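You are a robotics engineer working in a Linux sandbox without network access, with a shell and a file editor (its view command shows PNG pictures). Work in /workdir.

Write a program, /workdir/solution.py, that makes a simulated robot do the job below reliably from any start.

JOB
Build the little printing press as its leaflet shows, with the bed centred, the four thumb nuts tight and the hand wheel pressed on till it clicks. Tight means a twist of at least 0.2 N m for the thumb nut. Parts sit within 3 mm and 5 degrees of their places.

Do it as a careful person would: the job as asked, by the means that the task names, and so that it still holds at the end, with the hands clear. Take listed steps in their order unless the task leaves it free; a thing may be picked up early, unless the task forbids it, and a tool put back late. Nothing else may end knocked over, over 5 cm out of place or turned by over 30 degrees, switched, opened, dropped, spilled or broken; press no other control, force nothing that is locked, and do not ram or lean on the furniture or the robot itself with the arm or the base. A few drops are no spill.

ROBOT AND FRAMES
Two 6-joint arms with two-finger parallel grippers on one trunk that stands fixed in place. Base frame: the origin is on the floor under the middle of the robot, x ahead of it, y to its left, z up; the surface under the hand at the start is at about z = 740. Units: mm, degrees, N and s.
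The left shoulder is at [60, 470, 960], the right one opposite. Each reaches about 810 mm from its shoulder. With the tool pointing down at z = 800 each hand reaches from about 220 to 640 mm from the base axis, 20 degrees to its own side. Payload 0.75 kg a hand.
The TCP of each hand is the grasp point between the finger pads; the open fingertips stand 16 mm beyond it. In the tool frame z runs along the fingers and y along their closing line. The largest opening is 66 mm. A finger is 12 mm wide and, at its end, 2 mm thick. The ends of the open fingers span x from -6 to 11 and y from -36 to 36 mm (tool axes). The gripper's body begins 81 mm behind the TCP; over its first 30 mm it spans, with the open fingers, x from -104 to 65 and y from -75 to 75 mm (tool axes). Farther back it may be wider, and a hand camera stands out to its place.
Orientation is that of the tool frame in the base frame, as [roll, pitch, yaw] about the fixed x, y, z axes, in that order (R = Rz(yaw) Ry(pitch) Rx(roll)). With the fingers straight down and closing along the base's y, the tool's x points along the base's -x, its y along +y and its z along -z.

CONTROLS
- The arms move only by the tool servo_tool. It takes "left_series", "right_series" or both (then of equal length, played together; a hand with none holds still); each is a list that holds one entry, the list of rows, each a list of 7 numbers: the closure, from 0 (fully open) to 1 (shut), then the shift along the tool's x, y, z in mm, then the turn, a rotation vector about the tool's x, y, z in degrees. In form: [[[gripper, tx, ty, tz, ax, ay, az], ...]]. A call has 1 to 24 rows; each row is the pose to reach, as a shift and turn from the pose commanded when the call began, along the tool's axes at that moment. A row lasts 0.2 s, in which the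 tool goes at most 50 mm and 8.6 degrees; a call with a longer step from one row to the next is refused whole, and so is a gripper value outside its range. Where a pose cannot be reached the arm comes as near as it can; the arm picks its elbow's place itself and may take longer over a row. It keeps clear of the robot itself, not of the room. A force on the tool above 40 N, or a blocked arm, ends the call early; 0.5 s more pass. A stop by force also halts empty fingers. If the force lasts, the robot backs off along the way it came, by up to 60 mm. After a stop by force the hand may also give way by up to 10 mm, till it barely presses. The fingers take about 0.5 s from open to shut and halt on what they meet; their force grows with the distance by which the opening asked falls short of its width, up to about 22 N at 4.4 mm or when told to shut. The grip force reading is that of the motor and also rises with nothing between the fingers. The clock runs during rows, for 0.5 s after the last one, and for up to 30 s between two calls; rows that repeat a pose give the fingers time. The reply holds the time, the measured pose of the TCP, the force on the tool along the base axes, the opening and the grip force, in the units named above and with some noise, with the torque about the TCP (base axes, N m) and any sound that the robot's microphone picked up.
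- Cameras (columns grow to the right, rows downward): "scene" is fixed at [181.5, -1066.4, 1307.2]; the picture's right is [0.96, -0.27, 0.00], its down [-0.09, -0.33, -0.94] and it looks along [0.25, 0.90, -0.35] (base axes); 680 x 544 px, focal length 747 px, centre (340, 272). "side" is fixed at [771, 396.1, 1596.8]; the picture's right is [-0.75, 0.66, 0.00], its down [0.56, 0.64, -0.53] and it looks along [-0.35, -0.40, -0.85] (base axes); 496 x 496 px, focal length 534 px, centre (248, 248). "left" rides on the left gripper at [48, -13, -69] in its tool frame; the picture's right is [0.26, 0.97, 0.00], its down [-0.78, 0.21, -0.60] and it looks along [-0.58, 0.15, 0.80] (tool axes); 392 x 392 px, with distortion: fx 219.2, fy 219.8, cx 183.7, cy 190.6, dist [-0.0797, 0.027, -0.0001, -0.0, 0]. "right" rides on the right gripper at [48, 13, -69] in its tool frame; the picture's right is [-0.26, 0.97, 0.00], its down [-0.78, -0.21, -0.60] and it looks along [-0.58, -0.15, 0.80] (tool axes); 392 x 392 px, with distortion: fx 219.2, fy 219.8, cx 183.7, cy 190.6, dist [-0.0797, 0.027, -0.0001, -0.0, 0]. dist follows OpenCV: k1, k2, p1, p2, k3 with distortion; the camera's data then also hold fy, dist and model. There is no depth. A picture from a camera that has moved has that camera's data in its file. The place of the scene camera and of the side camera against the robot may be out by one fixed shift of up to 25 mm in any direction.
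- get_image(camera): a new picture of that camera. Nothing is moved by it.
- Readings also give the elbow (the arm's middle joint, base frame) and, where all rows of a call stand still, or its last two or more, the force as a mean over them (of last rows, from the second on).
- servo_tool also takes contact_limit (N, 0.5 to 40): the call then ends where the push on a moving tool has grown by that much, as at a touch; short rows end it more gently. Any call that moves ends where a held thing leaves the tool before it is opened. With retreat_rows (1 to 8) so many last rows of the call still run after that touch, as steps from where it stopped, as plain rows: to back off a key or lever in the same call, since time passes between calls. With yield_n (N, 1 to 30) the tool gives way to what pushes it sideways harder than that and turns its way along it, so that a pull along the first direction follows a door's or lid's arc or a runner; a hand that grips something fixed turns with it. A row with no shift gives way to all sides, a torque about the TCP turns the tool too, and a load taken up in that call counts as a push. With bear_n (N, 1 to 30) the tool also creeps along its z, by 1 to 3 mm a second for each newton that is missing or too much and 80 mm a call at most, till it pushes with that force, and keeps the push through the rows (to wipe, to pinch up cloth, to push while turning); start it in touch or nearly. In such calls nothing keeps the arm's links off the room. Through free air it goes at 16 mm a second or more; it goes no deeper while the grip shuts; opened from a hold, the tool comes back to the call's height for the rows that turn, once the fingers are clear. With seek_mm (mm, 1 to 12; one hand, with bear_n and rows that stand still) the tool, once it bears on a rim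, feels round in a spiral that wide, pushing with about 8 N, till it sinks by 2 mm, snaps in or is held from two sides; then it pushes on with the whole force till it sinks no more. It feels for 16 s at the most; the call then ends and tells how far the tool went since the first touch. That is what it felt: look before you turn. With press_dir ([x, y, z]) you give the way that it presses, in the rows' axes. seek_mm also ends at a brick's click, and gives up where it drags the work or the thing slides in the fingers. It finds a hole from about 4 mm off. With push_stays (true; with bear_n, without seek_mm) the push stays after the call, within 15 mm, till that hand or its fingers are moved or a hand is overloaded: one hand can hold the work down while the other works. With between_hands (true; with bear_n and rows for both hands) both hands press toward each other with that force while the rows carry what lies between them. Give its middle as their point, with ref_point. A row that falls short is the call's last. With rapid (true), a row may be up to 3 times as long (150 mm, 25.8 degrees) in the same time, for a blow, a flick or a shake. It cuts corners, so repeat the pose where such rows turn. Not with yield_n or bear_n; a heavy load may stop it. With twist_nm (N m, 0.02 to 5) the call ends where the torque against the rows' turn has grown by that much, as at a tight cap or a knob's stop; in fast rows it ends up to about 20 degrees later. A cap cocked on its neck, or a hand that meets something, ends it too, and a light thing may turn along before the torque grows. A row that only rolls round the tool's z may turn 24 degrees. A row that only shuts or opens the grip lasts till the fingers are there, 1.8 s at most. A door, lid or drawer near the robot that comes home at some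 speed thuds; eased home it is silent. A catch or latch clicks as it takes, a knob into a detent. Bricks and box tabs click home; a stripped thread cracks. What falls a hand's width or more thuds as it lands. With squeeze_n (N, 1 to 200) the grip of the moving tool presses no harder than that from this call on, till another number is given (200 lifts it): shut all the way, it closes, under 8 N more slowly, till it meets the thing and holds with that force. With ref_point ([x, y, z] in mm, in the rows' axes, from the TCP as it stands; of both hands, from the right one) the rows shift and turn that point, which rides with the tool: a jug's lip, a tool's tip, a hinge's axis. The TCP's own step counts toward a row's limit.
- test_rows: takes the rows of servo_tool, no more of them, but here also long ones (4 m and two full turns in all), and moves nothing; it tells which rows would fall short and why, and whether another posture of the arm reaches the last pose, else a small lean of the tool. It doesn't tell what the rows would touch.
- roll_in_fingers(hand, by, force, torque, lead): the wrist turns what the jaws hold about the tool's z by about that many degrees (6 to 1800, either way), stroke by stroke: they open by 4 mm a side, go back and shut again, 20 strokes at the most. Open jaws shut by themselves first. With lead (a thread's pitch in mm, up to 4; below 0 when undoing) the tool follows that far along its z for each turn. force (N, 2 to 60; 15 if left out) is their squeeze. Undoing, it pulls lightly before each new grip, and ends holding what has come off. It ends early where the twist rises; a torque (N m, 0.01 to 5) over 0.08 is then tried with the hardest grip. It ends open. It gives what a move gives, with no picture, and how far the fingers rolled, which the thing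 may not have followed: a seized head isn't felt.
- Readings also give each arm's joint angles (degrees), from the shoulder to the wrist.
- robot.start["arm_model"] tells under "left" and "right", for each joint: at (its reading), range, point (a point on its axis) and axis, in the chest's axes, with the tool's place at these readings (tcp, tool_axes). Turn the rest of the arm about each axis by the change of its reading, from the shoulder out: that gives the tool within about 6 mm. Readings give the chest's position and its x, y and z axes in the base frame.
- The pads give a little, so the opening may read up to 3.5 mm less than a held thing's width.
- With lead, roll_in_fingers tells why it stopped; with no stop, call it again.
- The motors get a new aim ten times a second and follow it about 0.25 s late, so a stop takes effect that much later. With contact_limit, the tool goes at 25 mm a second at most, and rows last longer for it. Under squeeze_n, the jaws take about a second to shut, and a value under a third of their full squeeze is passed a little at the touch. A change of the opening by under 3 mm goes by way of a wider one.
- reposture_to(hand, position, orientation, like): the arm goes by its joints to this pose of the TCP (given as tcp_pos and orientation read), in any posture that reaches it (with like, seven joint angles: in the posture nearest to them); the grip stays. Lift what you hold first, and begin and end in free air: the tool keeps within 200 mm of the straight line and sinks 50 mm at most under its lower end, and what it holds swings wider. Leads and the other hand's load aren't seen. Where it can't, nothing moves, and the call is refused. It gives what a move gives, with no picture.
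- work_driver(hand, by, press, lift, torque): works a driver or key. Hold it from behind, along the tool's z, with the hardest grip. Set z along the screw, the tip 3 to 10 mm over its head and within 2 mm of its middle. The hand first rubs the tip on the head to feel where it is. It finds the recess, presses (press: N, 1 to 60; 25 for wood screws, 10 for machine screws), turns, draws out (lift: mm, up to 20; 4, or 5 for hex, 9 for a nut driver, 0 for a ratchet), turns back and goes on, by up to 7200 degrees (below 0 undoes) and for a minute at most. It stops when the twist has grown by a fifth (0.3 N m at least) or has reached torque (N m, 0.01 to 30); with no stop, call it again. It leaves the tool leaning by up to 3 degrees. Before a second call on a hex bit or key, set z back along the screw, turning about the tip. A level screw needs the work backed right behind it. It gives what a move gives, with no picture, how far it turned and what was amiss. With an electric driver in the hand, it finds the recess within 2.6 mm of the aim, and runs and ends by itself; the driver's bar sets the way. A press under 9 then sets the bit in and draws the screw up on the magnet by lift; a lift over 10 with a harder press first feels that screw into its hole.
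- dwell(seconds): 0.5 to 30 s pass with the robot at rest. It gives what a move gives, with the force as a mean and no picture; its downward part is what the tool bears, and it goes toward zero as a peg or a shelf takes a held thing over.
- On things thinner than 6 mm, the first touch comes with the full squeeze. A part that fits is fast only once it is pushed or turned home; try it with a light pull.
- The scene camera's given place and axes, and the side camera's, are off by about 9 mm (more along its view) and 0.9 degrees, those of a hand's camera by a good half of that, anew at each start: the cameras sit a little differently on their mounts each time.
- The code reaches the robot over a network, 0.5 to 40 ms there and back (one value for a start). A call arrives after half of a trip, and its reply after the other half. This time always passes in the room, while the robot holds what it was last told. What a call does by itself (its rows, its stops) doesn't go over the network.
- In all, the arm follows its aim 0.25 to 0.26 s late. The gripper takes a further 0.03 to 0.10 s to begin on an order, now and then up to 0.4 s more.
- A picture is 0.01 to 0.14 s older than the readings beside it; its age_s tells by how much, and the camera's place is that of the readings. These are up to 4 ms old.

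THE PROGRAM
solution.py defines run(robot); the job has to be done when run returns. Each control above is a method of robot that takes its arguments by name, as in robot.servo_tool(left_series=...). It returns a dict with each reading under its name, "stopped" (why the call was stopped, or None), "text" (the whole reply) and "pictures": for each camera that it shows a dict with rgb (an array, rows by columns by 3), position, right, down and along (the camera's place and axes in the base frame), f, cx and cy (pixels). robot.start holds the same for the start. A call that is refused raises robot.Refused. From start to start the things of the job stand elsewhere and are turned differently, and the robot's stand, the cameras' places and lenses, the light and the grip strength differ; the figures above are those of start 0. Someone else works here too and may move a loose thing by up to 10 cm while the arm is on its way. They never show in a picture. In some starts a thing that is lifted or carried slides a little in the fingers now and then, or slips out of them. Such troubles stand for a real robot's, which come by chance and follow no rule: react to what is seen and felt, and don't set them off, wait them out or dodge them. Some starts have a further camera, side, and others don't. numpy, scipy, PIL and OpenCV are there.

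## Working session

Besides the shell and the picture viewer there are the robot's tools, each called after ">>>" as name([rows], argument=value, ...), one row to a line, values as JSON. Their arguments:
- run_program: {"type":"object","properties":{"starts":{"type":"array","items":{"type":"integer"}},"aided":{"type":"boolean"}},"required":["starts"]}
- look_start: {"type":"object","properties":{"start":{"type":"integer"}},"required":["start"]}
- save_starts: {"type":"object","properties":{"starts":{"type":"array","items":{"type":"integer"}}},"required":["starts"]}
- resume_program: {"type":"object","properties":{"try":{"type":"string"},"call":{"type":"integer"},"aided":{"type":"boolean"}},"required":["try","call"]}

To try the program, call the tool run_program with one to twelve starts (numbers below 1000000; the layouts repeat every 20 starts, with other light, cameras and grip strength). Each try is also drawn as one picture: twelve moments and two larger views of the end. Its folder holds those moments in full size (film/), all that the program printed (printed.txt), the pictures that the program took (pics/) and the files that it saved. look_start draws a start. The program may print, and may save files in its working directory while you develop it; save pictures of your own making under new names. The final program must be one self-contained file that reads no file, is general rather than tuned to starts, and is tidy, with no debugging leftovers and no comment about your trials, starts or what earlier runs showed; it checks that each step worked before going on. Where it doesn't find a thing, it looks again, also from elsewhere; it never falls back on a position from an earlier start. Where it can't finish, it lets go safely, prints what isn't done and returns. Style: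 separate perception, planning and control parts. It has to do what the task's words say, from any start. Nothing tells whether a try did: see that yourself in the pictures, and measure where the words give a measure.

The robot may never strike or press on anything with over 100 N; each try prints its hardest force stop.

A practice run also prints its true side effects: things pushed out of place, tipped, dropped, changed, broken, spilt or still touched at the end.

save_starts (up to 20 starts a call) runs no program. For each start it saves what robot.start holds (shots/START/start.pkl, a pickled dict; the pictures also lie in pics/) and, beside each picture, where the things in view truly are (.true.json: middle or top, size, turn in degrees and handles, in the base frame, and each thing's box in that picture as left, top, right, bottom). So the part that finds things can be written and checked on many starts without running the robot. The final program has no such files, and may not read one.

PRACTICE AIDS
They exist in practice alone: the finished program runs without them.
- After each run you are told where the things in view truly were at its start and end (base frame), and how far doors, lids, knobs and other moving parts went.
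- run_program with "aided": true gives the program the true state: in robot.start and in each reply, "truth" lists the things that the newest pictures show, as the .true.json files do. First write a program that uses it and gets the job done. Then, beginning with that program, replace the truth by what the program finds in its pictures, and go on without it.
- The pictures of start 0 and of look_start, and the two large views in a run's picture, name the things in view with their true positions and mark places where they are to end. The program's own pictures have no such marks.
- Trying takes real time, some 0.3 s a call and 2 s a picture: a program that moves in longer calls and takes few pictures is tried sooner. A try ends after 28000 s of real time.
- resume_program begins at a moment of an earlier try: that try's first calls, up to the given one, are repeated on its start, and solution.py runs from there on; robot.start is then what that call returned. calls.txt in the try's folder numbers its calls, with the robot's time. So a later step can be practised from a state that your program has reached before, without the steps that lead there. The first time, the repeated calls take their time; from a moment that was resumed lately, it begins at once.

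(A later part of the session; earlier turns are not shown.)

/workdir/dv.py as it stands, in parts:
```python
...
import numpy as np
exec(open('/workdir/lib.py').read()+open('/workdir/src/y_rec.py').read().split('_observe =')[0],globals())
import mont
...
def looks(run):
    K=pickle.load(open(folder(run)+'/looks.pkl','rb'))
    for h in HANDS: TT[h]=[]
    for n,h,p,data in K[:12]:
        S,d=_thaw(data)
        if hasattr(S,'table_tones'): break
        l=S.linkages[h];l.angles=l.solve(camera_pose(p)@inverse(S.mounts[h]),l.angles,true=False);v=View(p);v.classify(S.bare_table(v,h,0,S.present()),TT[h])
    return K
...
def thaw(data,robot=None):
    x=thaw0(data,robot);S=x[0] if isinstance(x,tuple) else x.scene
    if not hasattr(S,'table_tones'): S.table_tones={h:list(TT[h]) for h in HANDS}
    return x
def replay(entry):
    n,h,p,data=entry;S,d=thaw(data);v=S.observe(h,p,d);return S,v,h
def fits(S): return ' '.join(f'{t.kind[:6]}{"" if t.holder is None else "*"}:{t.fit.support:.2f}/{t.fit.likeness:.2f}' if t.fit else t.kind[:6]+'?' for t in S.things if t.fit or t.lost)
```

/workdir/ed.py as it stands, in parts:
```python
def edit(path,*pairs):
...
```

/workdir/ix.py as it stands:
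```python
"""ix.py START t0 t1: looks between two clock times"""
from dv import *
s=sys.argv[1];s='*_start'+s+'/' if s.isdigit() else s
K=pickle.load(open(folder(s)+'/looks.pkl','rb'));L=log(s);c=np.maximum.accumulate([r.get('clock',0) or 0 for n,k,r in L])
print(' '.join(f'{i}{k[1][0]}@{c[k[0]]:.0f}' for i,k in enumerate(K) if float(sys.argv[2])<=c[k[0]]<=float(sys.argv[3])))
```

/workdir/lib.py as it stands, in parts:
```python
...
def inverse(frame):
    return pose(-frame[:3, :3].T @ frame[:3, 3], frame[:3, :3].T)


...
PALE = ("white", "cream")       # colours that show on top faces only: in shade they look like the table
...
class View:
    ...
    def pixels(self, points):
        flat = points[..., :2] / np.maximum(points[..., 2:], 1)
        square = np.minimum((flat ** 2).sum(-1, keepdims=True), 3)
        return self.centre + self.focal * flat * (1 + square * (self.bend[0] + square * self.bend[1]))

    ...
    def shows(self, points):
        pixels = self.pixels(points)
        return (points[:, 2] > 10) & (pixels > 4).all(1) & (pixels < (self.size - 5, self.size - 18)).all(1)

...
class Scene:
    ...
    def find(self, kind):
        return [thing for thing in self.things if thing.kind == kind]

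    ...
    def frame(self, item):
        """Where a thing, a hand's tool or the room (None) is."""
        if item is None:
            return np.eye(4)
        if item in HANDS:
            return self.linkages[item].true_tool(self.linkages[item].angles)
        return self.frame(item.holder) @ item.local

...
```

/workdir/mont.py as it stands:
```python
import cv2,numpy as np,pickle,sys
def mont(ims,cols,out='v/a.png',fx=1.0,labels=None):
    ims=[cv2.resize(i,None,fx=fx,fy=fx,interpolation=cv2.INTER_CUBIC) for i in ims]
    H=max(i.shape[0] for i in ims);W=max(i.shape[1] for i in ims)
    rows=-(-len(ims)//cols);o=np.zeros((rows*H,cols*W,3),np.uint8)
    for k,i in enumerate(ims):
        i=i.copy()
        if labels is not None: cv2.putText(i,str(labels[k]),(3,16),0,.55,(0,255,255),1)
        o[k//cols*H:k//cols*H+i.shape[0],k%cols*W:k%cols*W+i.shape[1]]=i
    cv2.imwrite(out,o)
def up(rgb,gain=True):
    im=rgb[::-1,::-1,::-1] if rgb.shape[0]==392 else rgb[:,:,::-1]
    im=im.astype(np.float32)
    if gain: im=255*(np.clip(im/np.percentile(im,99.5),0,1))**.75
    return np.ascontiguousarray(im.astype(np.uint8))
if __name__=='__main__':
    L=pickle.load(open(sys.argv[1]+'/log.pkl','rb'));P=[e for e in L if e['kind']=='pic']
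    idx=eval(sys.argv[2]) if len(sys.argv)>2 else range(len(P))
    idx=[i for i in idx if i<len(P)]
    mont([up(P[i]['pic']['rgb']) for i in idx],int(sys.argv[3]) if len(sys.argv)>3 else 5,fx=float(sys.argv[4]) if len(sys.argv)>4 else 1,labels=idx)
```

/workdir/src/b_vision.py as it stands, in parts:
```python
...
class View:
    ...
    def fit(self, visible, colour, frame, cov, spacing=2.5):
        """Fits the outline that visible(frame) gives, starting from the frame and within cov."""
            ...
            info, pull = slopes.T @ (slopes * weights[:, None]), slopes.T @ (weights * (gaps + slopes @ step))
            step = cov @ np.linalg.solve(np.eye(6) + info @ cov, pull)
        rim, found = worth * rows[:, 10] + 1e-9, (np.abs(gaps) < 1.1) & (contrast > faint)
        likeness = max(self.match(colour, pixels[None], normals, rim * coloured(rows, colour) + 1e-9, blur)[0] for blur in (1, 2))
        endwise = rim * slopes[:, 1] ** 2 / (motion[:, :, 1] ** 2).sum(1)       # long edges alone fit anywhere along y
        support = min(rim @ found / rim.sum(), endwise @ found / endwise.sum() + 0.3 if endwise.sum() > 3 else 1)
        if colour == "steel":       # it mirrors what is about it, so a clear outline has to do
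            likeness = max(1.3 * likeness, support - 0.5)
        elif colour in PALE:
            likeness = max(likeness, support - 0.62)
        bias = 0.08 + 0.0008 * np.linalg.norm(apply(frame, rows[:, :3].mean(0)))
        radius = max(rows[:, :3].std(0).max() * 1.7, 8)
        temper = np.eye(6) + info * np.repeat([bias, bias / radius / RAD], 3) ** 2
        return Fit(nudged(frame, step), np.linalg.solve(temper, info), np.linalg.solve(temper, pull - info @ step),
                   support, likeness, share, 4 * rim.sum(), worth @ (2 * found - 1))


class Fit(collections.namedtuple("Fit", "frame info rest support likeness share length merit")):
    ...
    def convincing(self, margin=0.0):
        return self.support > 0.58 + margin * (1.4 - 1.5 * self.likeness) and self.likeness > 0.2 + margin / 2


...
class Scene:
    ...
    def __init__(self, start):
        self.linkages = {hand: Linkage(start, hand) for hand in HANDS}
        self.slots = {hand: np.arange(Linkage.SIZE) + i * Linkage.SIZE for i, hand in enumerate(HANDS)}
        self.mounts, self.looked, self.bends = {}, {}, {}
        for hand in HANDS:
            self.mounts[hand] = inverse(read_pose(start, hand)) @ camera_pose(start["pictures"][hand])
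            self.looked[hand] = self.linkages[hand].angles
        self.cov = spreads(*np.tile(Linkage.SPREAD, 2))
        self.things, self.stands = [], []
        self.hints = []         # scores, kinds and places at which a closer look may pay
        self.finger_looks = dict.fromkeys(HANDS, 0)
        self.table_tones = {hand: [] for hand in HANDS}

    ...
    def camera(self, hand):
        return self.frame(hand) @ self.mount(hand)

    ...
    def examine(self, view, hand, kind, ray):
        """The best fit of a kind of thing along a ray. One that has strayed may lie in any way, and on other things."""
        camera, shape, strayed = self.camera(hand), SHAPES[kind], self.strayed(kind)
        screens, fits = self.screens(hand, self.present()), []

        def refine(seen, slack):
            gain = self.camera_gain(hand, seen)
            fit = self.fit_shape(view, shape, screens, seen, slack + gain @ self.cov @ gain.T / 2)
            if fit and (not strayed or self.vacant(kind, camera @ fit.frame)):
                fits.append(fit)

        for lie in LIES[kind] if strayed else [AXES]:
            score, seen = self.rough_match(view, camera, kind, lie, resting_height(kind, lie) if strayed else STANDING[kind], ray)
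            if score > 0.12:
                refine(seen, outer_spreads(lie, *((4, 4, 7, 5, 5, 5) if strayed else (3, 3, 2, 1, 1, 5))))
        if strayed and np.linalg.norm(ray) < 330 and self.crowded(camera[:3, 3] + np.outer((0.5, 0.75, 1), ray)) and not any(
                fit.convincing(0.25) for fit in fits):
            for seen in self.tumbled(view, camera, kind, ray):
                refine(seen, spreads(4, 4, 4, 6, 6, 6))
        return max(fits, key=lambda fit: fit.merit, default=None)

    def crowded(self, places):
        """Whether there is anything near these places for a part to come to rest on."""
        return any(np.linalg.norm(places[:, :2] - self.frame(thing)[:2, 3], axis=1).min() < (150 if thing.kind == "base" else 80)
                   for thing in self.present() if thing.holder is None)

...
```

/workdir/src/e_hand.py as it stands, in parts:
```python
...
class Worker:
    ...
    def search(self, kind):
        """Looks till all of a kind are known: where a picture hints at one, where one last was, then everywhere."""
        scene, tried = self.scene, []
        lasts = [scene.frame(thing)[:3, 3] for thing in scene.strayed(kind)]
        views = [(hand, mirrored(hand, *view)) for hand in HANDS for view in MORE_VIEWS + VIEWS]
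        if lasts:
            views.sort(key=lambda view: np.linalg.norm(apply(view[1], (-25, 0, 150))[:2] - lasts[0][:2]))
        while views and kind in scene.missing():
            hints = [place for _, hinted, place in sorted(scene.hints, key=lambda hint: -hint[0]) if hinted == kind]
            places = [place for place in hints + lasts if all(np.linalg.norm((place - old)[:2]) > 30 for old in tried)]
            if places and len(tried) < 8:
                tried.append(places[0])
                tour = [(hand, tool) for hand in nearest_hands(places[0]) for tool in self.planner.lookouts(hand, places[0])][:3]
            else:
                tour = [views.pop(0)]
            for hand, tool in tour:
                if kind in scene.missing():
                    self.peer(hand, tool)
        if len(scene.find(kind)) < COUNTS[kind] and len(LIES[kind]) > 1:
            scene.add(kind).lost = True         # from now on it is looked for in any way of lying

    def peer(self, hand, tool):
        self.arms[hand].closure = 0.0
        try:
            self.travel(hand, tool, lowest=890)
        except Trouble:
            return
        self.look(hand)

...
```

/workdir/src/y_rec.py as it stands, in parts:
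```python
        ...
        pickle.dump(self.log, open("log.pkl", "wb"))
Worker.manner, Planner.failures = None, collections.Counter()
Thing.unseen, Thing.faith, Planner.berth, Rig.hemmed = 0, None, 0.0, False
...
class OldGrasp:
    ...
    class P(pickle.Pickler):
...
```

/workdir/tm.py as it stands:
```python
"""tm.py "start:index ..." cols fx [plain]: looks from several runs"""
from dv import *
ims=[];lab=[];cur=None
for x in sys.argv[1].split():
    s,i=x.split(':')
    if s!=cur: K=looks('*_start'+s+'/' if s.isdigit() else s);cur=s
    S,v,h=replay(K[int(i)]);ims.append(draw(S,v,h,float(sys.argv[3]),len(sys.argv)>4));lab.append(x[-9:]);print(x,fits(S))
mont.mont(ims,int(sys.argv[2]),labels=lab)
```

View /workdir/v/a.png

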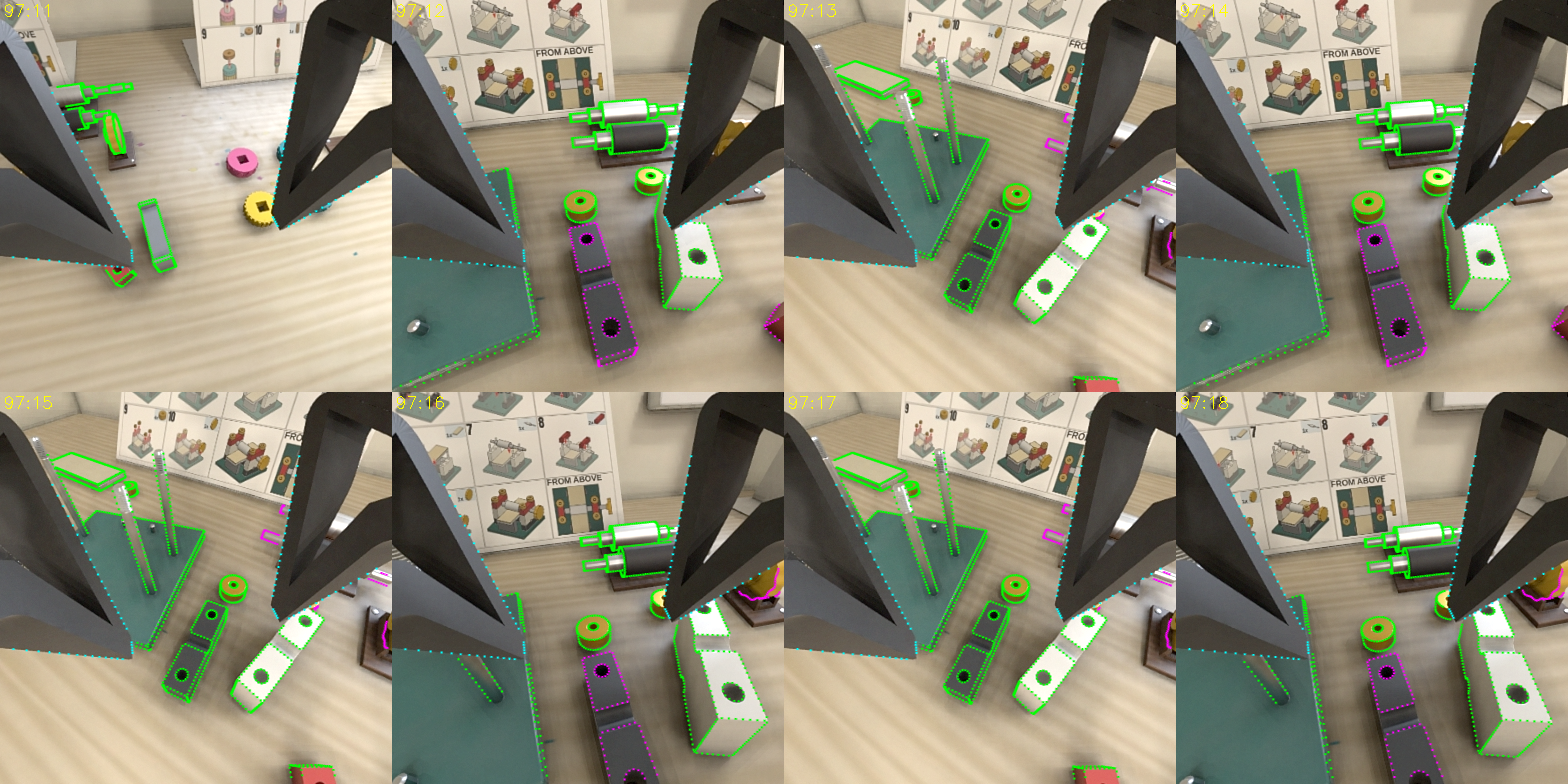

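```bash
cd /workdir && cat > e_.py <<'E'
from ed import edit
edit('src/b_vision.py',
('''        elif colour in PALE:
            likeness = max(likeness, support - 0.62)
''','''        elif rim.sum() > 35:        # light and shade can belie a colour, but not a long, clear outline
            likeness = max(likeness, support - 0.63)
'''))
E
python e_.py; ./mk.sh t2.py; python ix.py 90 570 930; python ix.py 100 540 600;  python tm.py "97:12 97:16 92:19 92:20 92:21 92:22" 3 1 | cut -c1-200; python ix.py 90 212 425; grep -n "TROUBLE" runs/026_start90/notes.txt | head -5; grep -n "TROUBLE" runs/026_start92/notes.txt
```

```text
74l@583 75l@611 76l@633 77l@661 78r@690 79l@718 80r@743 81l@768 82r@804 83r@827 84l@852 85l@874 86r@898 87r@925
95l@547 96l@551 97l@557 98l@562 99r@570 100r@573 101l@579 102l@583 103r@590 104l@596
97:12 base:0.58/0.66 nut:0.86/0.84 spacer:0.95/0.43 nut:0.84/0.85 saddle:0.99/0.36 silver:0.85/0.35 black :0.89/0.32
97:16 base:0.71/0.71 nut:0.89/0.84 spacer:0.98/0.52 nut:0.87/0.85 saddle:0.97/0.34 silver:0.88/0.38 black :0.85/0.29
92:19 base:0.81/0.84 nut:0.94/0.74 nut? spacer*:0.94/0.63 rest:1.00/0.33
92:20 base:0.84/0.81 nut:0.93/0.74 nut? spacer:0.99/0.76 rest:1.00/0.34
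92:21 base:0.83/0.40 nut:0.99/0.82 saddle? nut:0.95/0.85 wheel:0.85/0.39 nut? clamp:0.91/0.76 black :0.83/0.32 silver:0.77/0.27
92:22 base:0.84/0.27 nut:0.88/0.79 saddle? nut:0.92/0.80 wheel:0.75/0.41 nut? clamp:0.95/0.69 black :0.90/0.36
38l@214 39l@224 40l@225 41l@261 42l@301 43l@310 44l@317 45l@350 46l@385 47l@412 48r@419 49r@421
13:TROUBLE let go on purpose 185.8
109:TROUBLE let go on purpose 470.4
130:TROUBLE let go on purpose 572.7
132:TROUBLE the rest is not where it was 827.4
133:TROUBLE the rest is not where it was 925.4
```

View /workdir/v/a.png

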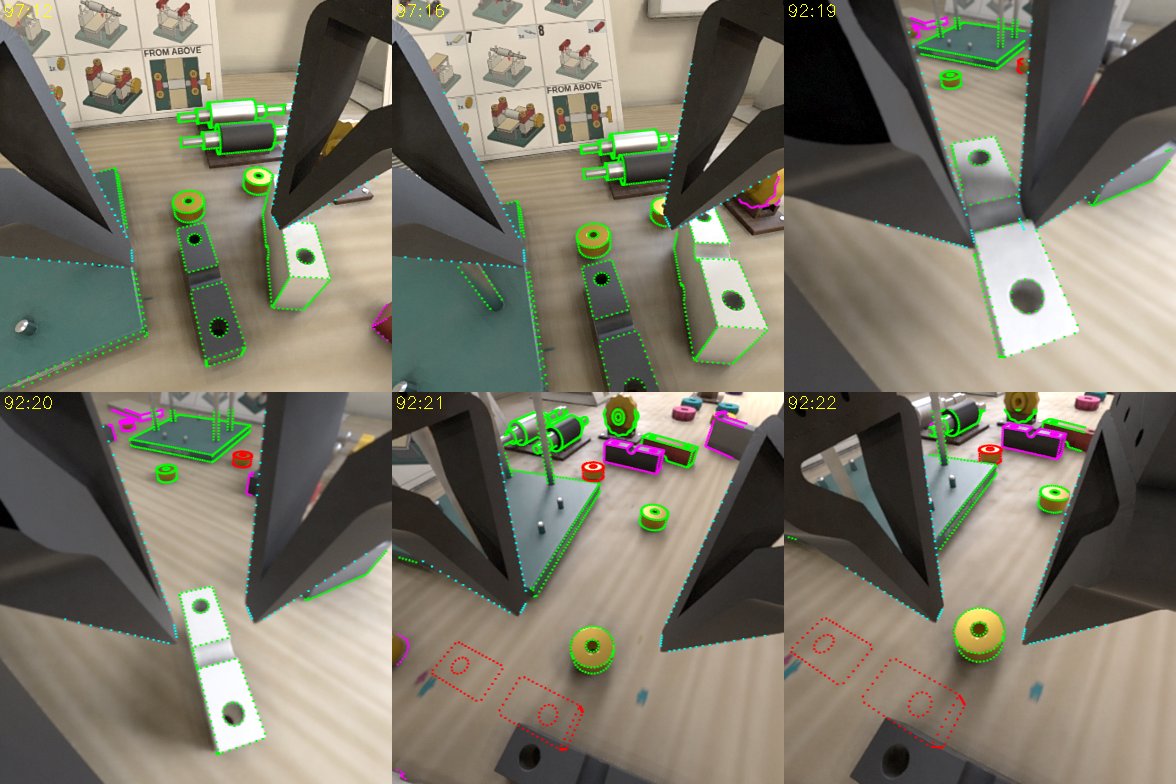

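```bash
cd /workdir && cat > e_.py <<'E'
from ed import edit
edit('src/b_vision.py',
('''        self.hints = []         # scores''','''        self.sought = None      # the kind that is being searched for
        self.hints = []         # scores'''),
('''        if strayed and np.linalg.norm(ray) < 330 and self.crowded(camera[:3, 3] + np.outer((0.5, 0.75, 1), ray)) and not any(
                fit.convincing(0.25) for fit in fits):
''','''        aloft = strayed and kind == self.sought and self.crowded(camera[:3, 3] + np.outer((0.5, 0.75, 1), ray))
        if aloft and np.linalg.norm(ray) < 330 and not any(fit.convincing(0.25) for fit in fits):
'''))
edit('src/e_hand.py',
('''                    self.peer(hand, tool)
        if len''','''                    scene.sought = kind
                    self.peer(hand, tool)
                    scene.sought = None
        if len'''))
edit('src/y_rec.py',('Worker.manner, ','Scene.sought = None\nWorker.manner, '))
edit('dv.py',('S,d=thaw(data);v=S.observe','S,d=thaw(data);S.sought=S.sought or os.environ.get("SEEK");v=S.observe'))
E
python e_.py; ./mk.sh t2.py; python tm.py "90:74 90:75 90:76 90:77 90:82 90:83 100:95 100:96 100:97 100:98 100:99 100:100" 4 1 plain | cut -c1-200
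```

```text
90:74 base:0.95/0.74 saddle*:0.92/0.56 rest*:0.75/0.44 nut:0.91/0.83 nut:0.94/0.86 rest? wheel:0.81/0.65 clamp:0.92/0.84
90:75 base:0.87/0.82 saddle*:1.00/0.64 spacer:0.95/0.41 rest*:0.82/0.45 nut:0.93/0.83 saddle*:0.71/0.40 rest?
90:76 base:0.86/0.73 saddle*:1.00/0.37 rest*:0.91/0.40 saddle*:0.74/0.24 spacer:0.97/0.43 rest?
90:77 base:0.93/0.70 nut:0.92/0.83 clamp:1.00/0.83 saddle*:0.60/0.53 spacer:0.83/0.38 rest*:0.82/0.50 nut:0.92/0.84 black *:0.92/0.50 rest?
90:82 saddle*:1.00/0.60 rest*:0.91/0.61 nut:0.97/0.84 nut:0.97/0.85 saddle*:0.73/0.44 spacer:0.97/0.65 black *:0.76/0.43 silver:0.77/0.32 rest? wheel:0.94/0.75 clamp:1.00/0.83
90:83 base:0.96/0.82 nut:0.94/0.85 clamp:1.00/0.78 saddle*:0.99/0.59 spacer:0.88/0.48 rest*:1.00/0.67 nut:0.91/0.85 saddle*:0.85/0.33 black *:0.69/0.39 rest? clamp:0.99/0.81
100:95 base:0.93/0.77 spacer*:0.95/0.69 bed? wheel:0.77/0.59 nut:0.71/0.82 nut:0.87/0.73 spacer*:0.90/0.50 clamp:0.83/0.71 rest*:0.83/0.61
100:96 base:0.93/0.81 spacer*:0.77/0.34 clamp:1.00/0.78 bed? nut:0.83/0.76 saddle*:0.98/0.24 spacer*:0.94/0.52 rest*:0.99/0.76
100:97 base:0.85/0.65 spacer*:0.94/0.65 bed? nut:0.87/0.77 nut:0.85/0.76 spacer*:0.96/0.50 rest*:0.69/0.29
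100:98 base:0.84/0.74 spacer*:0.93/0.48 clamp:1.00/0.76 nut:0.90/0.82 bed? wheel:0.76/0.63 nut:0.90/0.79 spacer*:0.98/0.56 clamp:0.86/0.69 rest*:0.99/0.76
100:99 base:0.70/0.57 saddle*:0.70/0.44 spacer*:0.97/0.38 bed? nut:0.90/0.86 rest*:0.79/0.29
100:100 base:0.96/0.84 spacer*:0.93/0.45 bed? nut:0.96/0.87 nut:0.86/0.85 spacer*:1.00/0.64 rest*:0.99/0.64
```

View /workdir/v/a.png

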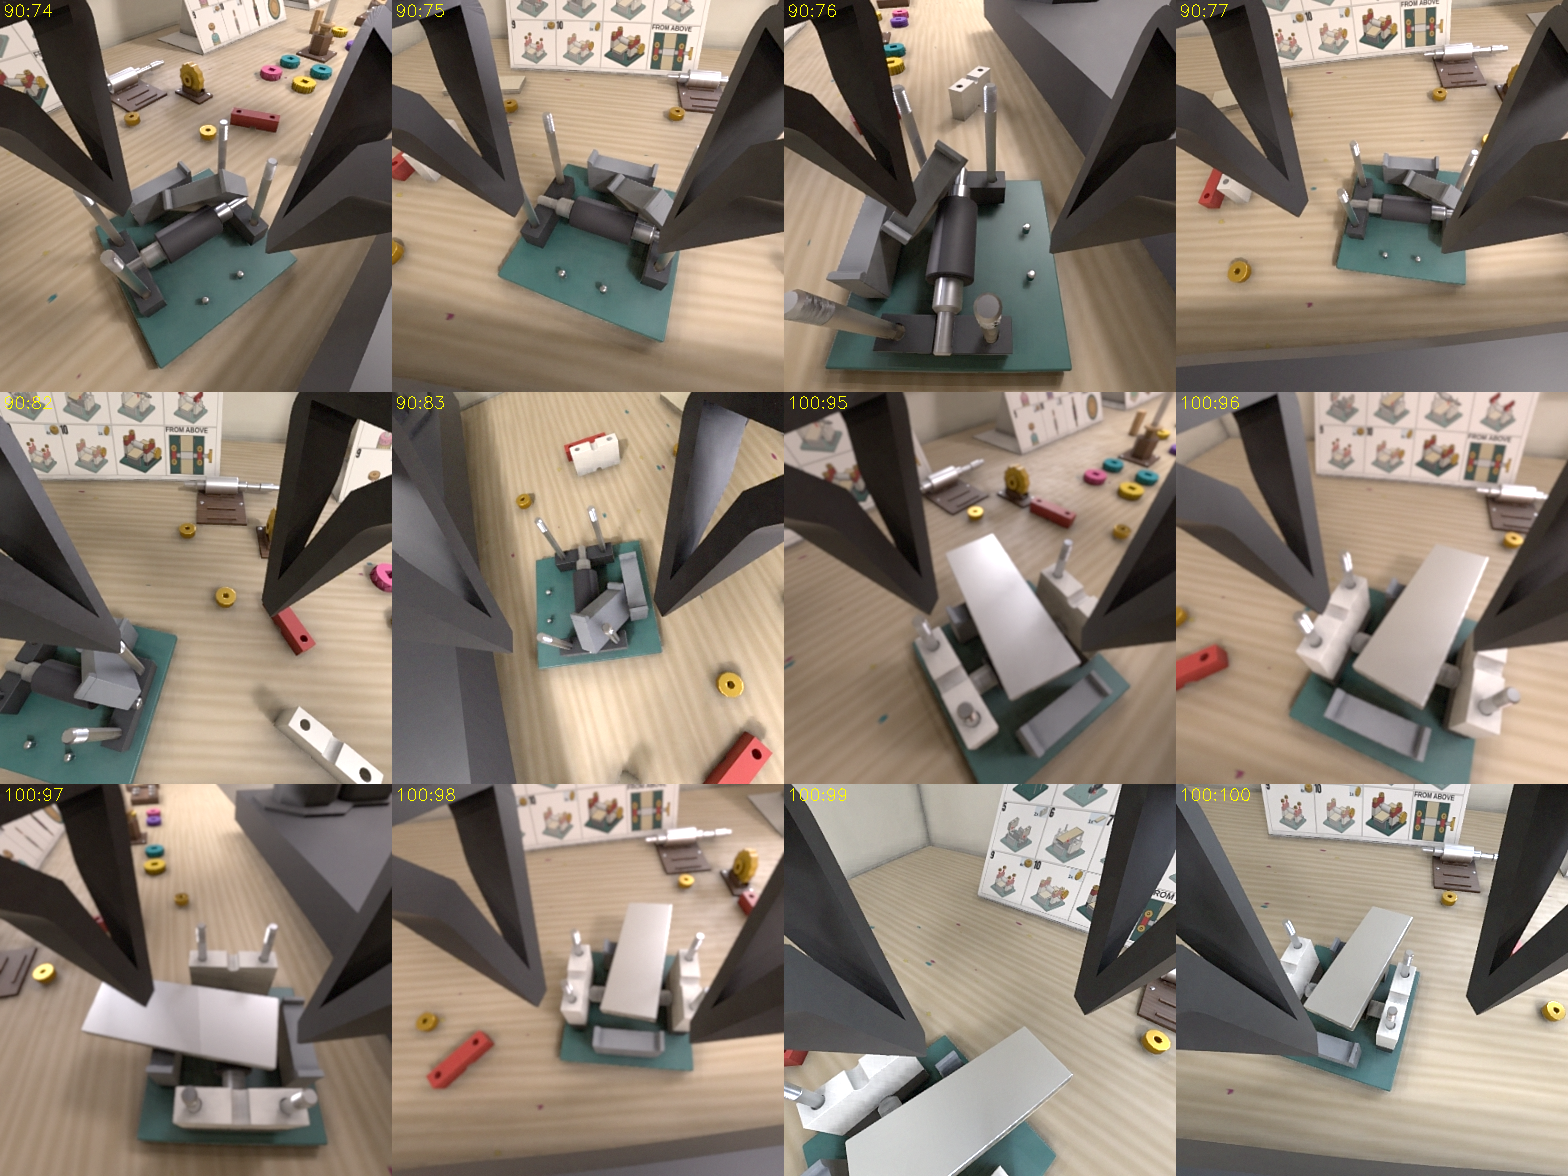

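```bash
cd /workdir && python tm.py "100:91 100:93 100:94 100:100" 4 1 plain | cut -c1-200; grep -n -i "bed" runs/026_start100/notes.txt | head; python - <<'E'
import cv2
a=cv2.imread('/workdir/v/a.png');l=cv2.imread('/workdir/v/leaflet.png');print(l.shape)
l=cv2.resize(l,(a.shape[1],int(l.shape[0]*a.shape[1]/l.shape[1])))
import numpy as np
cv2.imwrite('/workdir/v/a.png',np.vstack([a,l]))
E
```

```text
100:91 bed:0.87/0.62
100:93 bed:1.00/0.64
100:94 bed*:0.99/0.57
100:100 base:0.96/0.84 spacer*:0.93/0.45 bed? nut:0.96/0.87 nut:0.86/0.85 spacer*:1.00/0.64 rest*:0.99/0.64
86:press bed [625.5 250.5 752.2] [2.3, -0.2, 10.4]
87:drawn bed [561.5 273.  752.5] [16.2, -6.6, -2.5]
88:pick left bed [565.4 267.5 745. ] tilt 0 58 57.6 534.9
89:ARMED bed {'in': 'sweep', 'share': 0.8807389818651392}
91:DROPPED bed [332.9  15.6 892.1]
92:TROUBLE a bed is not to be found 852.3
93:TROUBLE a bed is not to be found 1166.7
(1170, 1638, 3)
```

View /workdir/v/a.png

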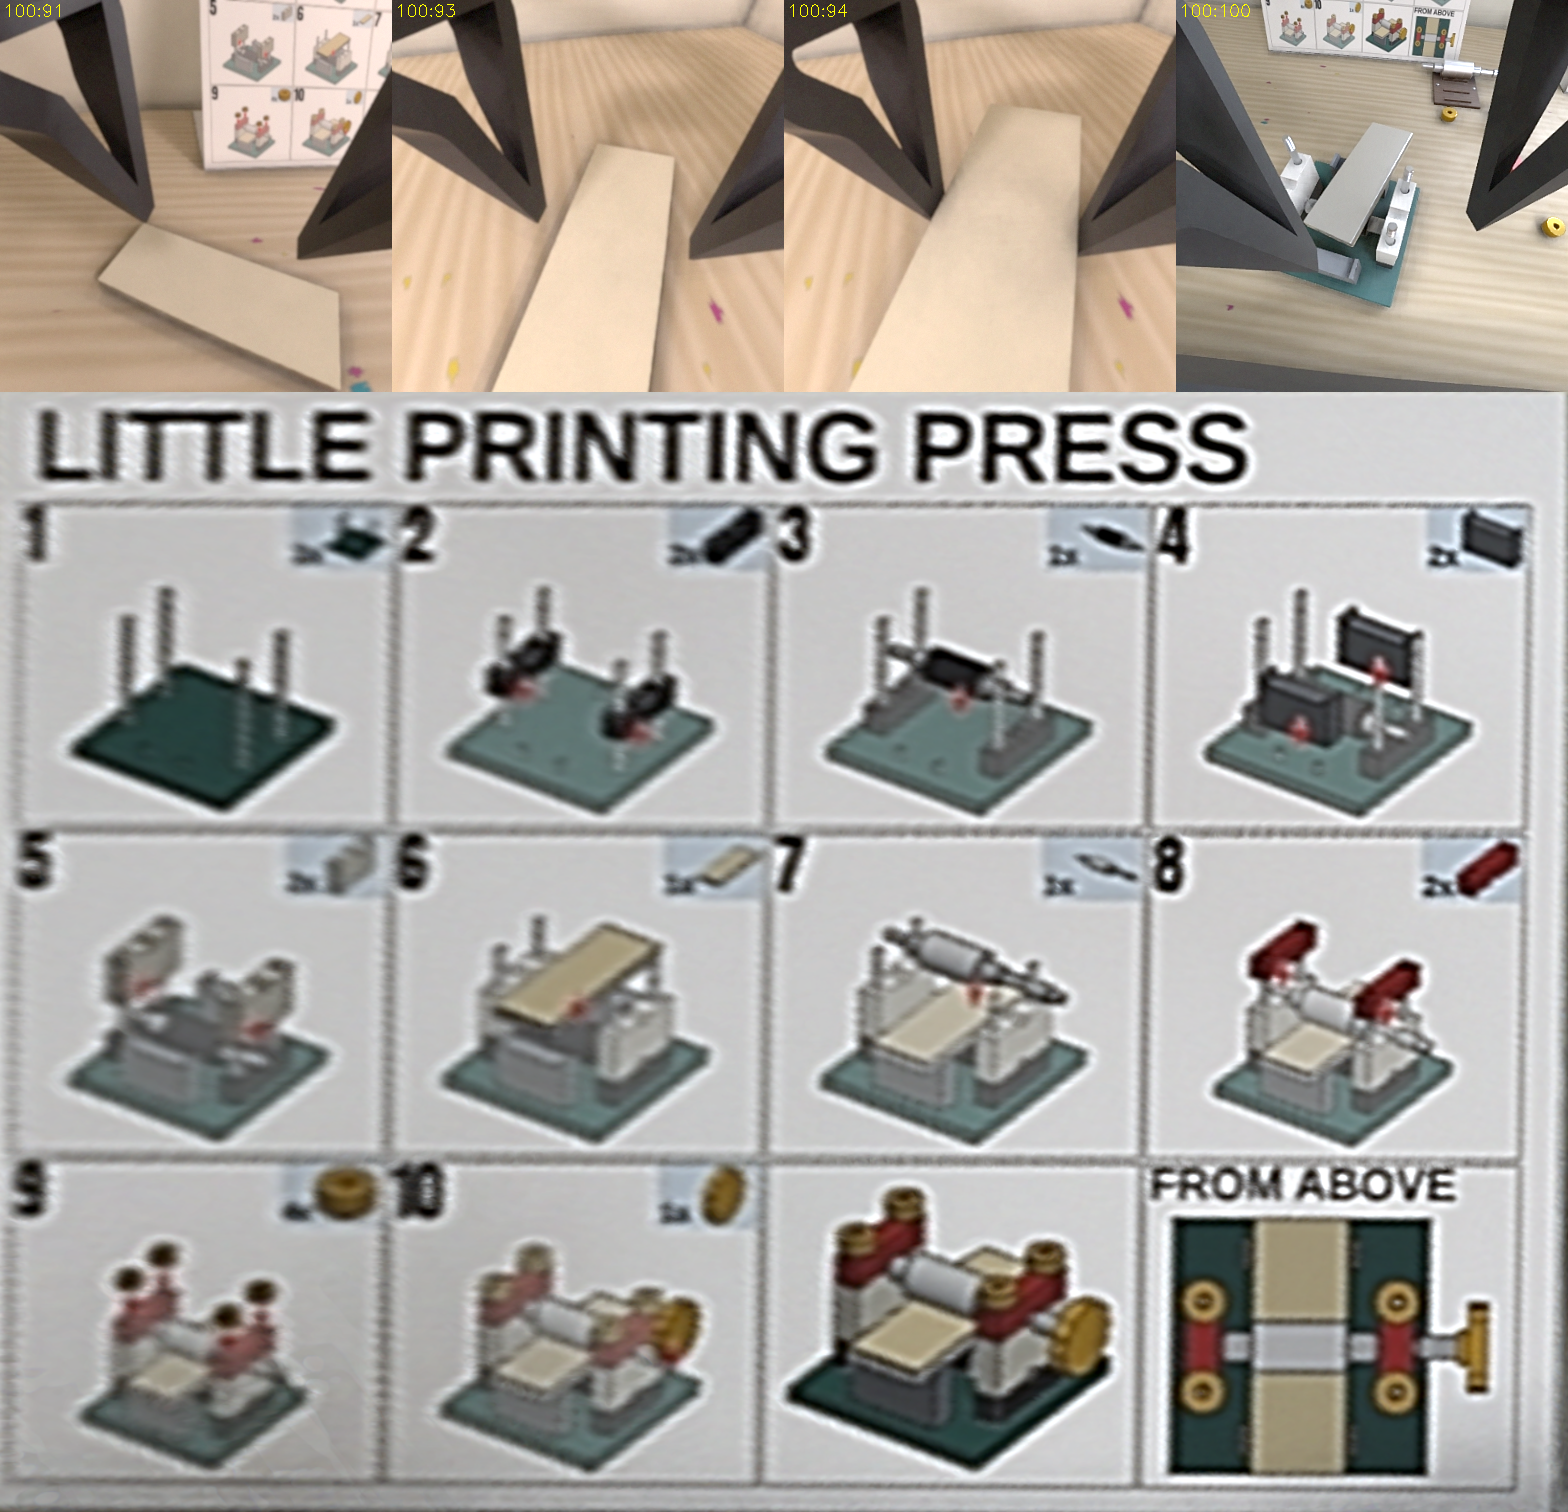

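```bash
cd /workdir && grep -n -A40 "1023.6" runs/026_start91/notes.txt | cut -c1-130 | head -34; python ix.py 91 1020 1160; python ix.py 91 1395 1505
```

```text
147:pick left nut [354.6 248.2 746.1] tilt 0 26 25.3 1023.6
148-peck nut [-0.2  0.4] [-0.3  0.2 19.2 -0.1 -0.1 -0. ]
149-   slide 14.5 None [-1.   1.  12.4 -0.1  0.2 -0. ] [-1.0, 0.9, 3.1]
150-   slide 8.4 -1.0 [ 0.5  0.8  8.7 -0.1  0.2  0.1] [1.2, -0.7, 3.9]
151-seated nut [-0.8 -0.2 -1.1  0.5  0.1  0. ] [92.  73.2 85.8] 1037.2
152-   stroke -164 165 [-0.6  0.  -2.8] 0.12 25.8 
153-DROPPED nut [361.8  67.1 850.5]
154-TROUBLE the fingers did not close on the nut 1068.7
155-   stroke -161 165 [ 0.  -0.1 -3.1] 0.12 25.2 
156-DROPPED nut [378.3  41.  849.8]
157-TROUBLE the fingers did not close on the nut 1152.6
158-TROUBLE the nut is no longer where it was 1189.3
159-   stroke -163 165 [-0.1  1.5 -5.7] 0.01 25.2 
160-   stroke -176 -168 [-0.1  1.5 -5.8] -0.12 25.7 stopped in row 3 (left hand): the torque grew by the amount 
161-   wring [0.04, 0.1, 0.06, 0.04, 0.08, 0.04, 0.04] None
162-DROPPED nut [405.1   7.5 848.3]
163-TROUBLE the fingers did not close on the nut 1242.4
164-pick left nut [413.1  -9.5 850.6] tilt 33 26 27.1 1275.4
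165-TROUBLE the left arm cannot reach [413.  -7. 896.] 1292.7
166-stud 7.2
167-stud 4.8
168-drag None [312.  10. 740.] -107.99999999999999 [324.5   7.4 740. ] -101.98541029818816 [308.8  68.2 857.9] [285.4 -41.9 858. ]
169-pick left nut [322.7 234.2 746.1] tilt 0 26 25.7 1360.4
170-TROUBLE a part slipped out of the fingers 1365.0
171-DROPPED nut [364.6 125.1 870.8]
172-pick left nut [316.3 223.  746.1] tilt 0 26 25.5 1396.1
173-peck nut [0.1 0.5] [-0.3  0.2 18.1  0.3  0.4 -0.1]
174-   slide 14.5 None [-0.3  0.2 15.1 -0.1  0.1 -0.2] [-0.1, -0.8, 4.7]
175-   slide 10.6 0.6 [-1.1 -0.1 12.  -0.3  0.1 -0. ] [0.6, -2.7, 9.0]
176-   slide 8.0 2.0 [-0.9  0.2 12.  -0.1  0.2  0.1] [-5.1, 7.1, 11.2]
177-seated nut [-0.  0. 12.  0.  0.  0.] None 1411.3
178-seated nut [-0. -0. 12.  0.  0.  0.] None 1413.2
179-seated nut [-0. -0. 12.  0.  0.  0.] None 1418.3
180-seated nut [-0. -0. 12.  0.  0.  0.] None 1425.1
157l@1025 158l@1029 159l@1030 160l@1037 161l@1041 162l@1065 163l@1079 164l@1087 165l@1093 166l@1102 167l@1114 168l@1123 169l@1126 170l@1149
207l@1398 208l@1401 209l@1403 210l@1411 211l@1413 212l@1413 213l@1418 214l@1418 215l@1425 216l@1425 217l@1432 218l@1447 219l@1451 220l@1457 221l@1461 222l@1464 223l@1466 224l@1468 225l@1474 226l@1478 227l@1480 228l@1487 229l@1489 230l@1489 231l@1495 232l@1495 233l@1501 234l@1501
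```

```bash
cd /workdir && python tm.py "91:157 91:158 91:159 91:160 91:161 91:162 91:163 91:164 91:209 91:210 91:211 91:213" 4 1 | cut -c1-200
```

```text
91:157 nut*:0.98/0.79
91:158 base:0.98/0.82 nut:0.93/0.84 nut*:0.82/0.78 bed*:0.96/0.36 clamp*:0.99/0.65 nut:0.82/0.85 nut:0.90/0.77 wheel:0.92/0.56 silver*:0.93/0.43 rest*:0.87/0.52
91:159 base:1.00/0.80 nut:0.96/0.82 nut*:0.84/0.77 bed*:0.93/0.43 clamp*:0.99/0.66 nut:0.86/0.85 nut:0.87/0.77 wheel:0.89/0.54 silver*:0.87/0.37 rest*:0.91/0.53
91:160 base:1.00/0.79 nut:0.96/0.85 nut*:0.92/0.73 bed*:0.98/0.52 nut:0.90/0.85 nut:0.88/0.77 wheel:0.89/0.58 silver*:0.95/0.45 rest*:0.95/0.48
91:161 base:1.00/0.77 spacer*:0.95/0.27 nut:1.00/0.87 nut*:0.97/0.79 bed*:1.00/0.37 rest*:0.99/0.83 clamp*:1.00/0.75 silver*:0.82/0.50 rest*:0.88/0.32
91:162 nut:0.91/0.81
91:163 base:0.95/0.82 nut:0.68/0.81 nut? nut:0.88/0.85 nut:0.97/0.80 wheel:0.93/0.59
91:164 base:0.97/0.80 nut:0.94/0.81 nut? bed*:0.90/0.51 silver*:0.81/0.47 rest*:0.96/0.71
91:209 base:1.00/0.81 nut:0.91/0.87 nut*:0.84/0.76 clamp*:0.91/0.65 nut:0.86/0.84 nut:0.88/0.77 wheel:0.90/0.50 silver*:0.95/0.45 rest*:0.97/0.59
91:210 base:1.00/0.79 nut:0.84/0.88 clamp*:0.91/0.67 nut:0.90/0.84 nut:0.91/0.77 wheel:0.91/0.59 silver*:0.97/0.47 rest*:0.91/0.55
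91:211 base:0.95/0.79 nut:0.81/0.87 clamp*:1.00/0.66 nut:0.90/0.85 nut:0.91/0.77 wheel:0.90/0.60 silver*:0.94/0.47 rest*:0.95/0.46
91:213 base:0.95/0.78 spacer*:1.00/0.24 nut:1.00/0.84 rest*:0.92/0.31 clamp*:1.00/0.74 clamp*:1.00/0.85 silver*:0.93/0.53 rest*:0.94/0.60
```

View /workdir/v/a.png

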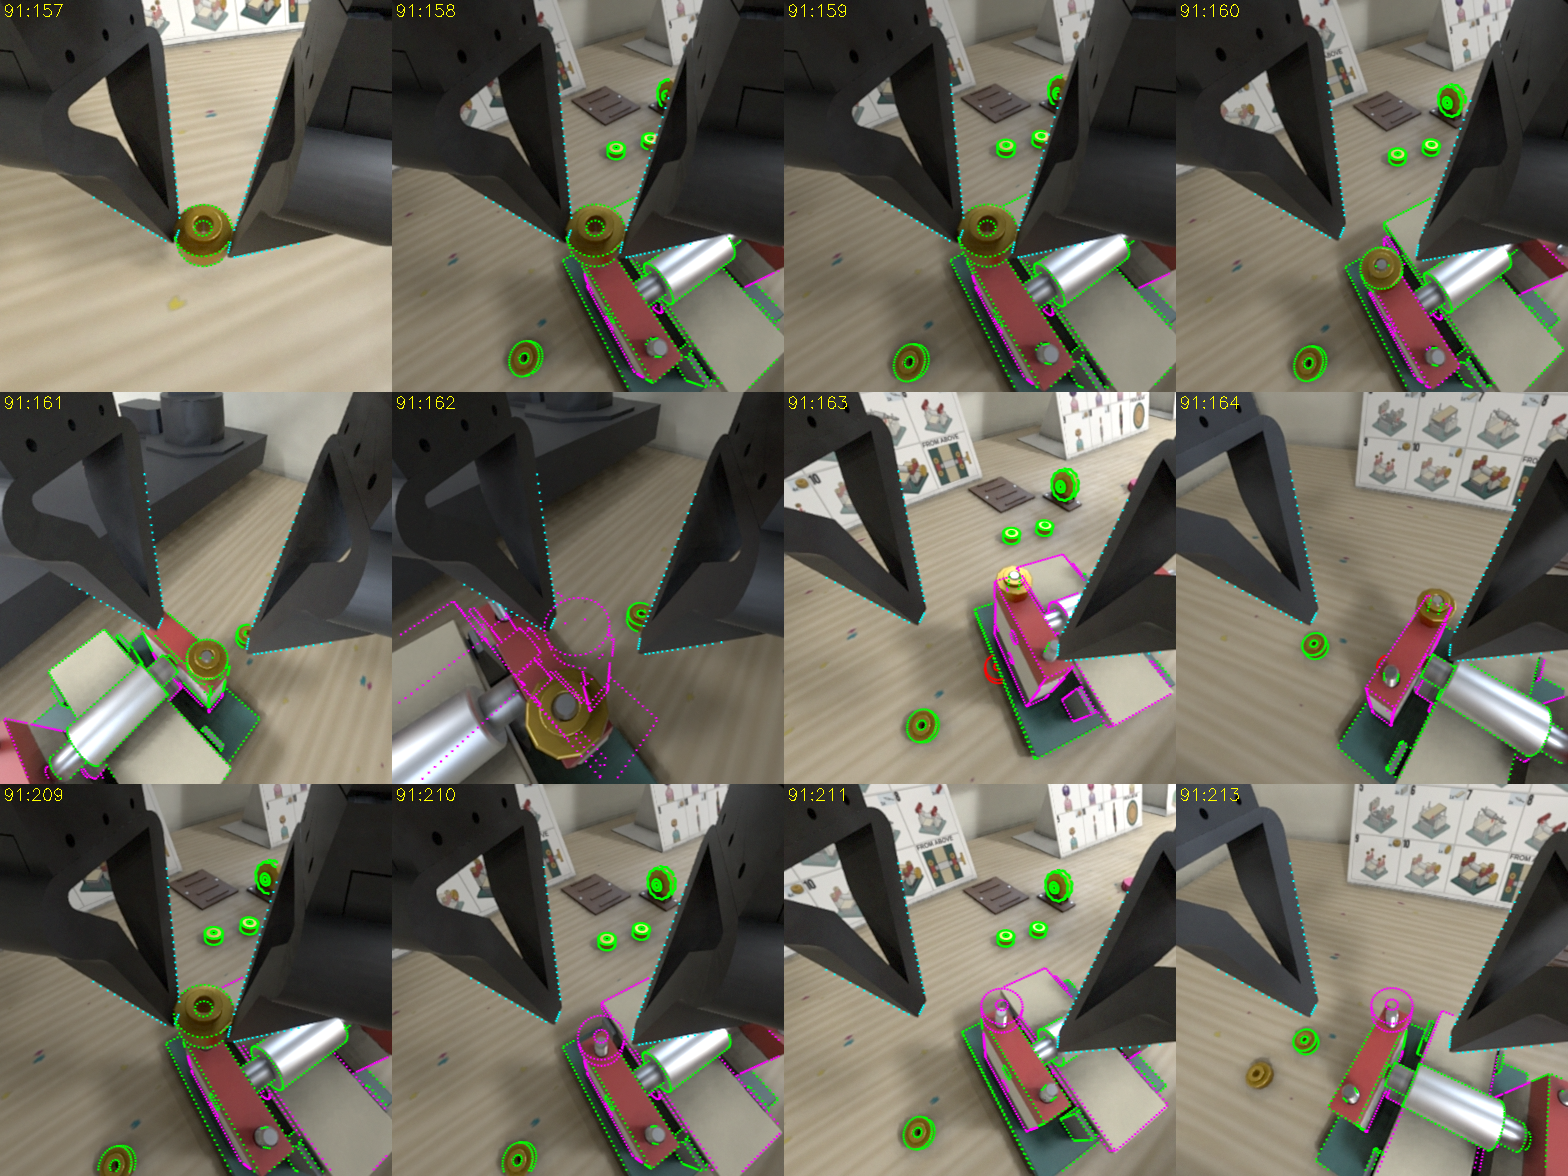

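```bash
cd /workdir && cat > z.py <<'E'
from dv import *
K=looks('026_start91');ims=[];lab=[]
for i in (148,149,150,151,152,153,154,155,156,157,162,206):
    S,v,h=replay(K[i]);C=inverse(S.camera(h))
    ns=[t for t in S.find('nut') if v.shows((C@S.frame(t))[None,:3,3])[0]]
    if not ns: continue
    t=min(ns,key=lambda t:np.linalg.norm((C@S.frame(t))[:3,3]));P=(C@S.frame(t))[:3,3]
    p=v.pixels(P) if i!=162 else np.array([215,80.]);r=int(22*220/P[2])
    im=cv2.getRectSubPix(np.ascontiguousarray(mont.up(v.rgb)[::-1,::-1]),(2*r,2*r),tuple(map(float,p)))
    ims.append(np.ascontiguousarray(cv2.resize(im,(330,330),interpolation=cv2.INTER_CUBIC)[::-1,::-1]));lab.append(f'{i} d{P[2]:.0f}')
mont.mont(ims,4,labels=lab)
E
python z.py
```

```text
(no output)
```

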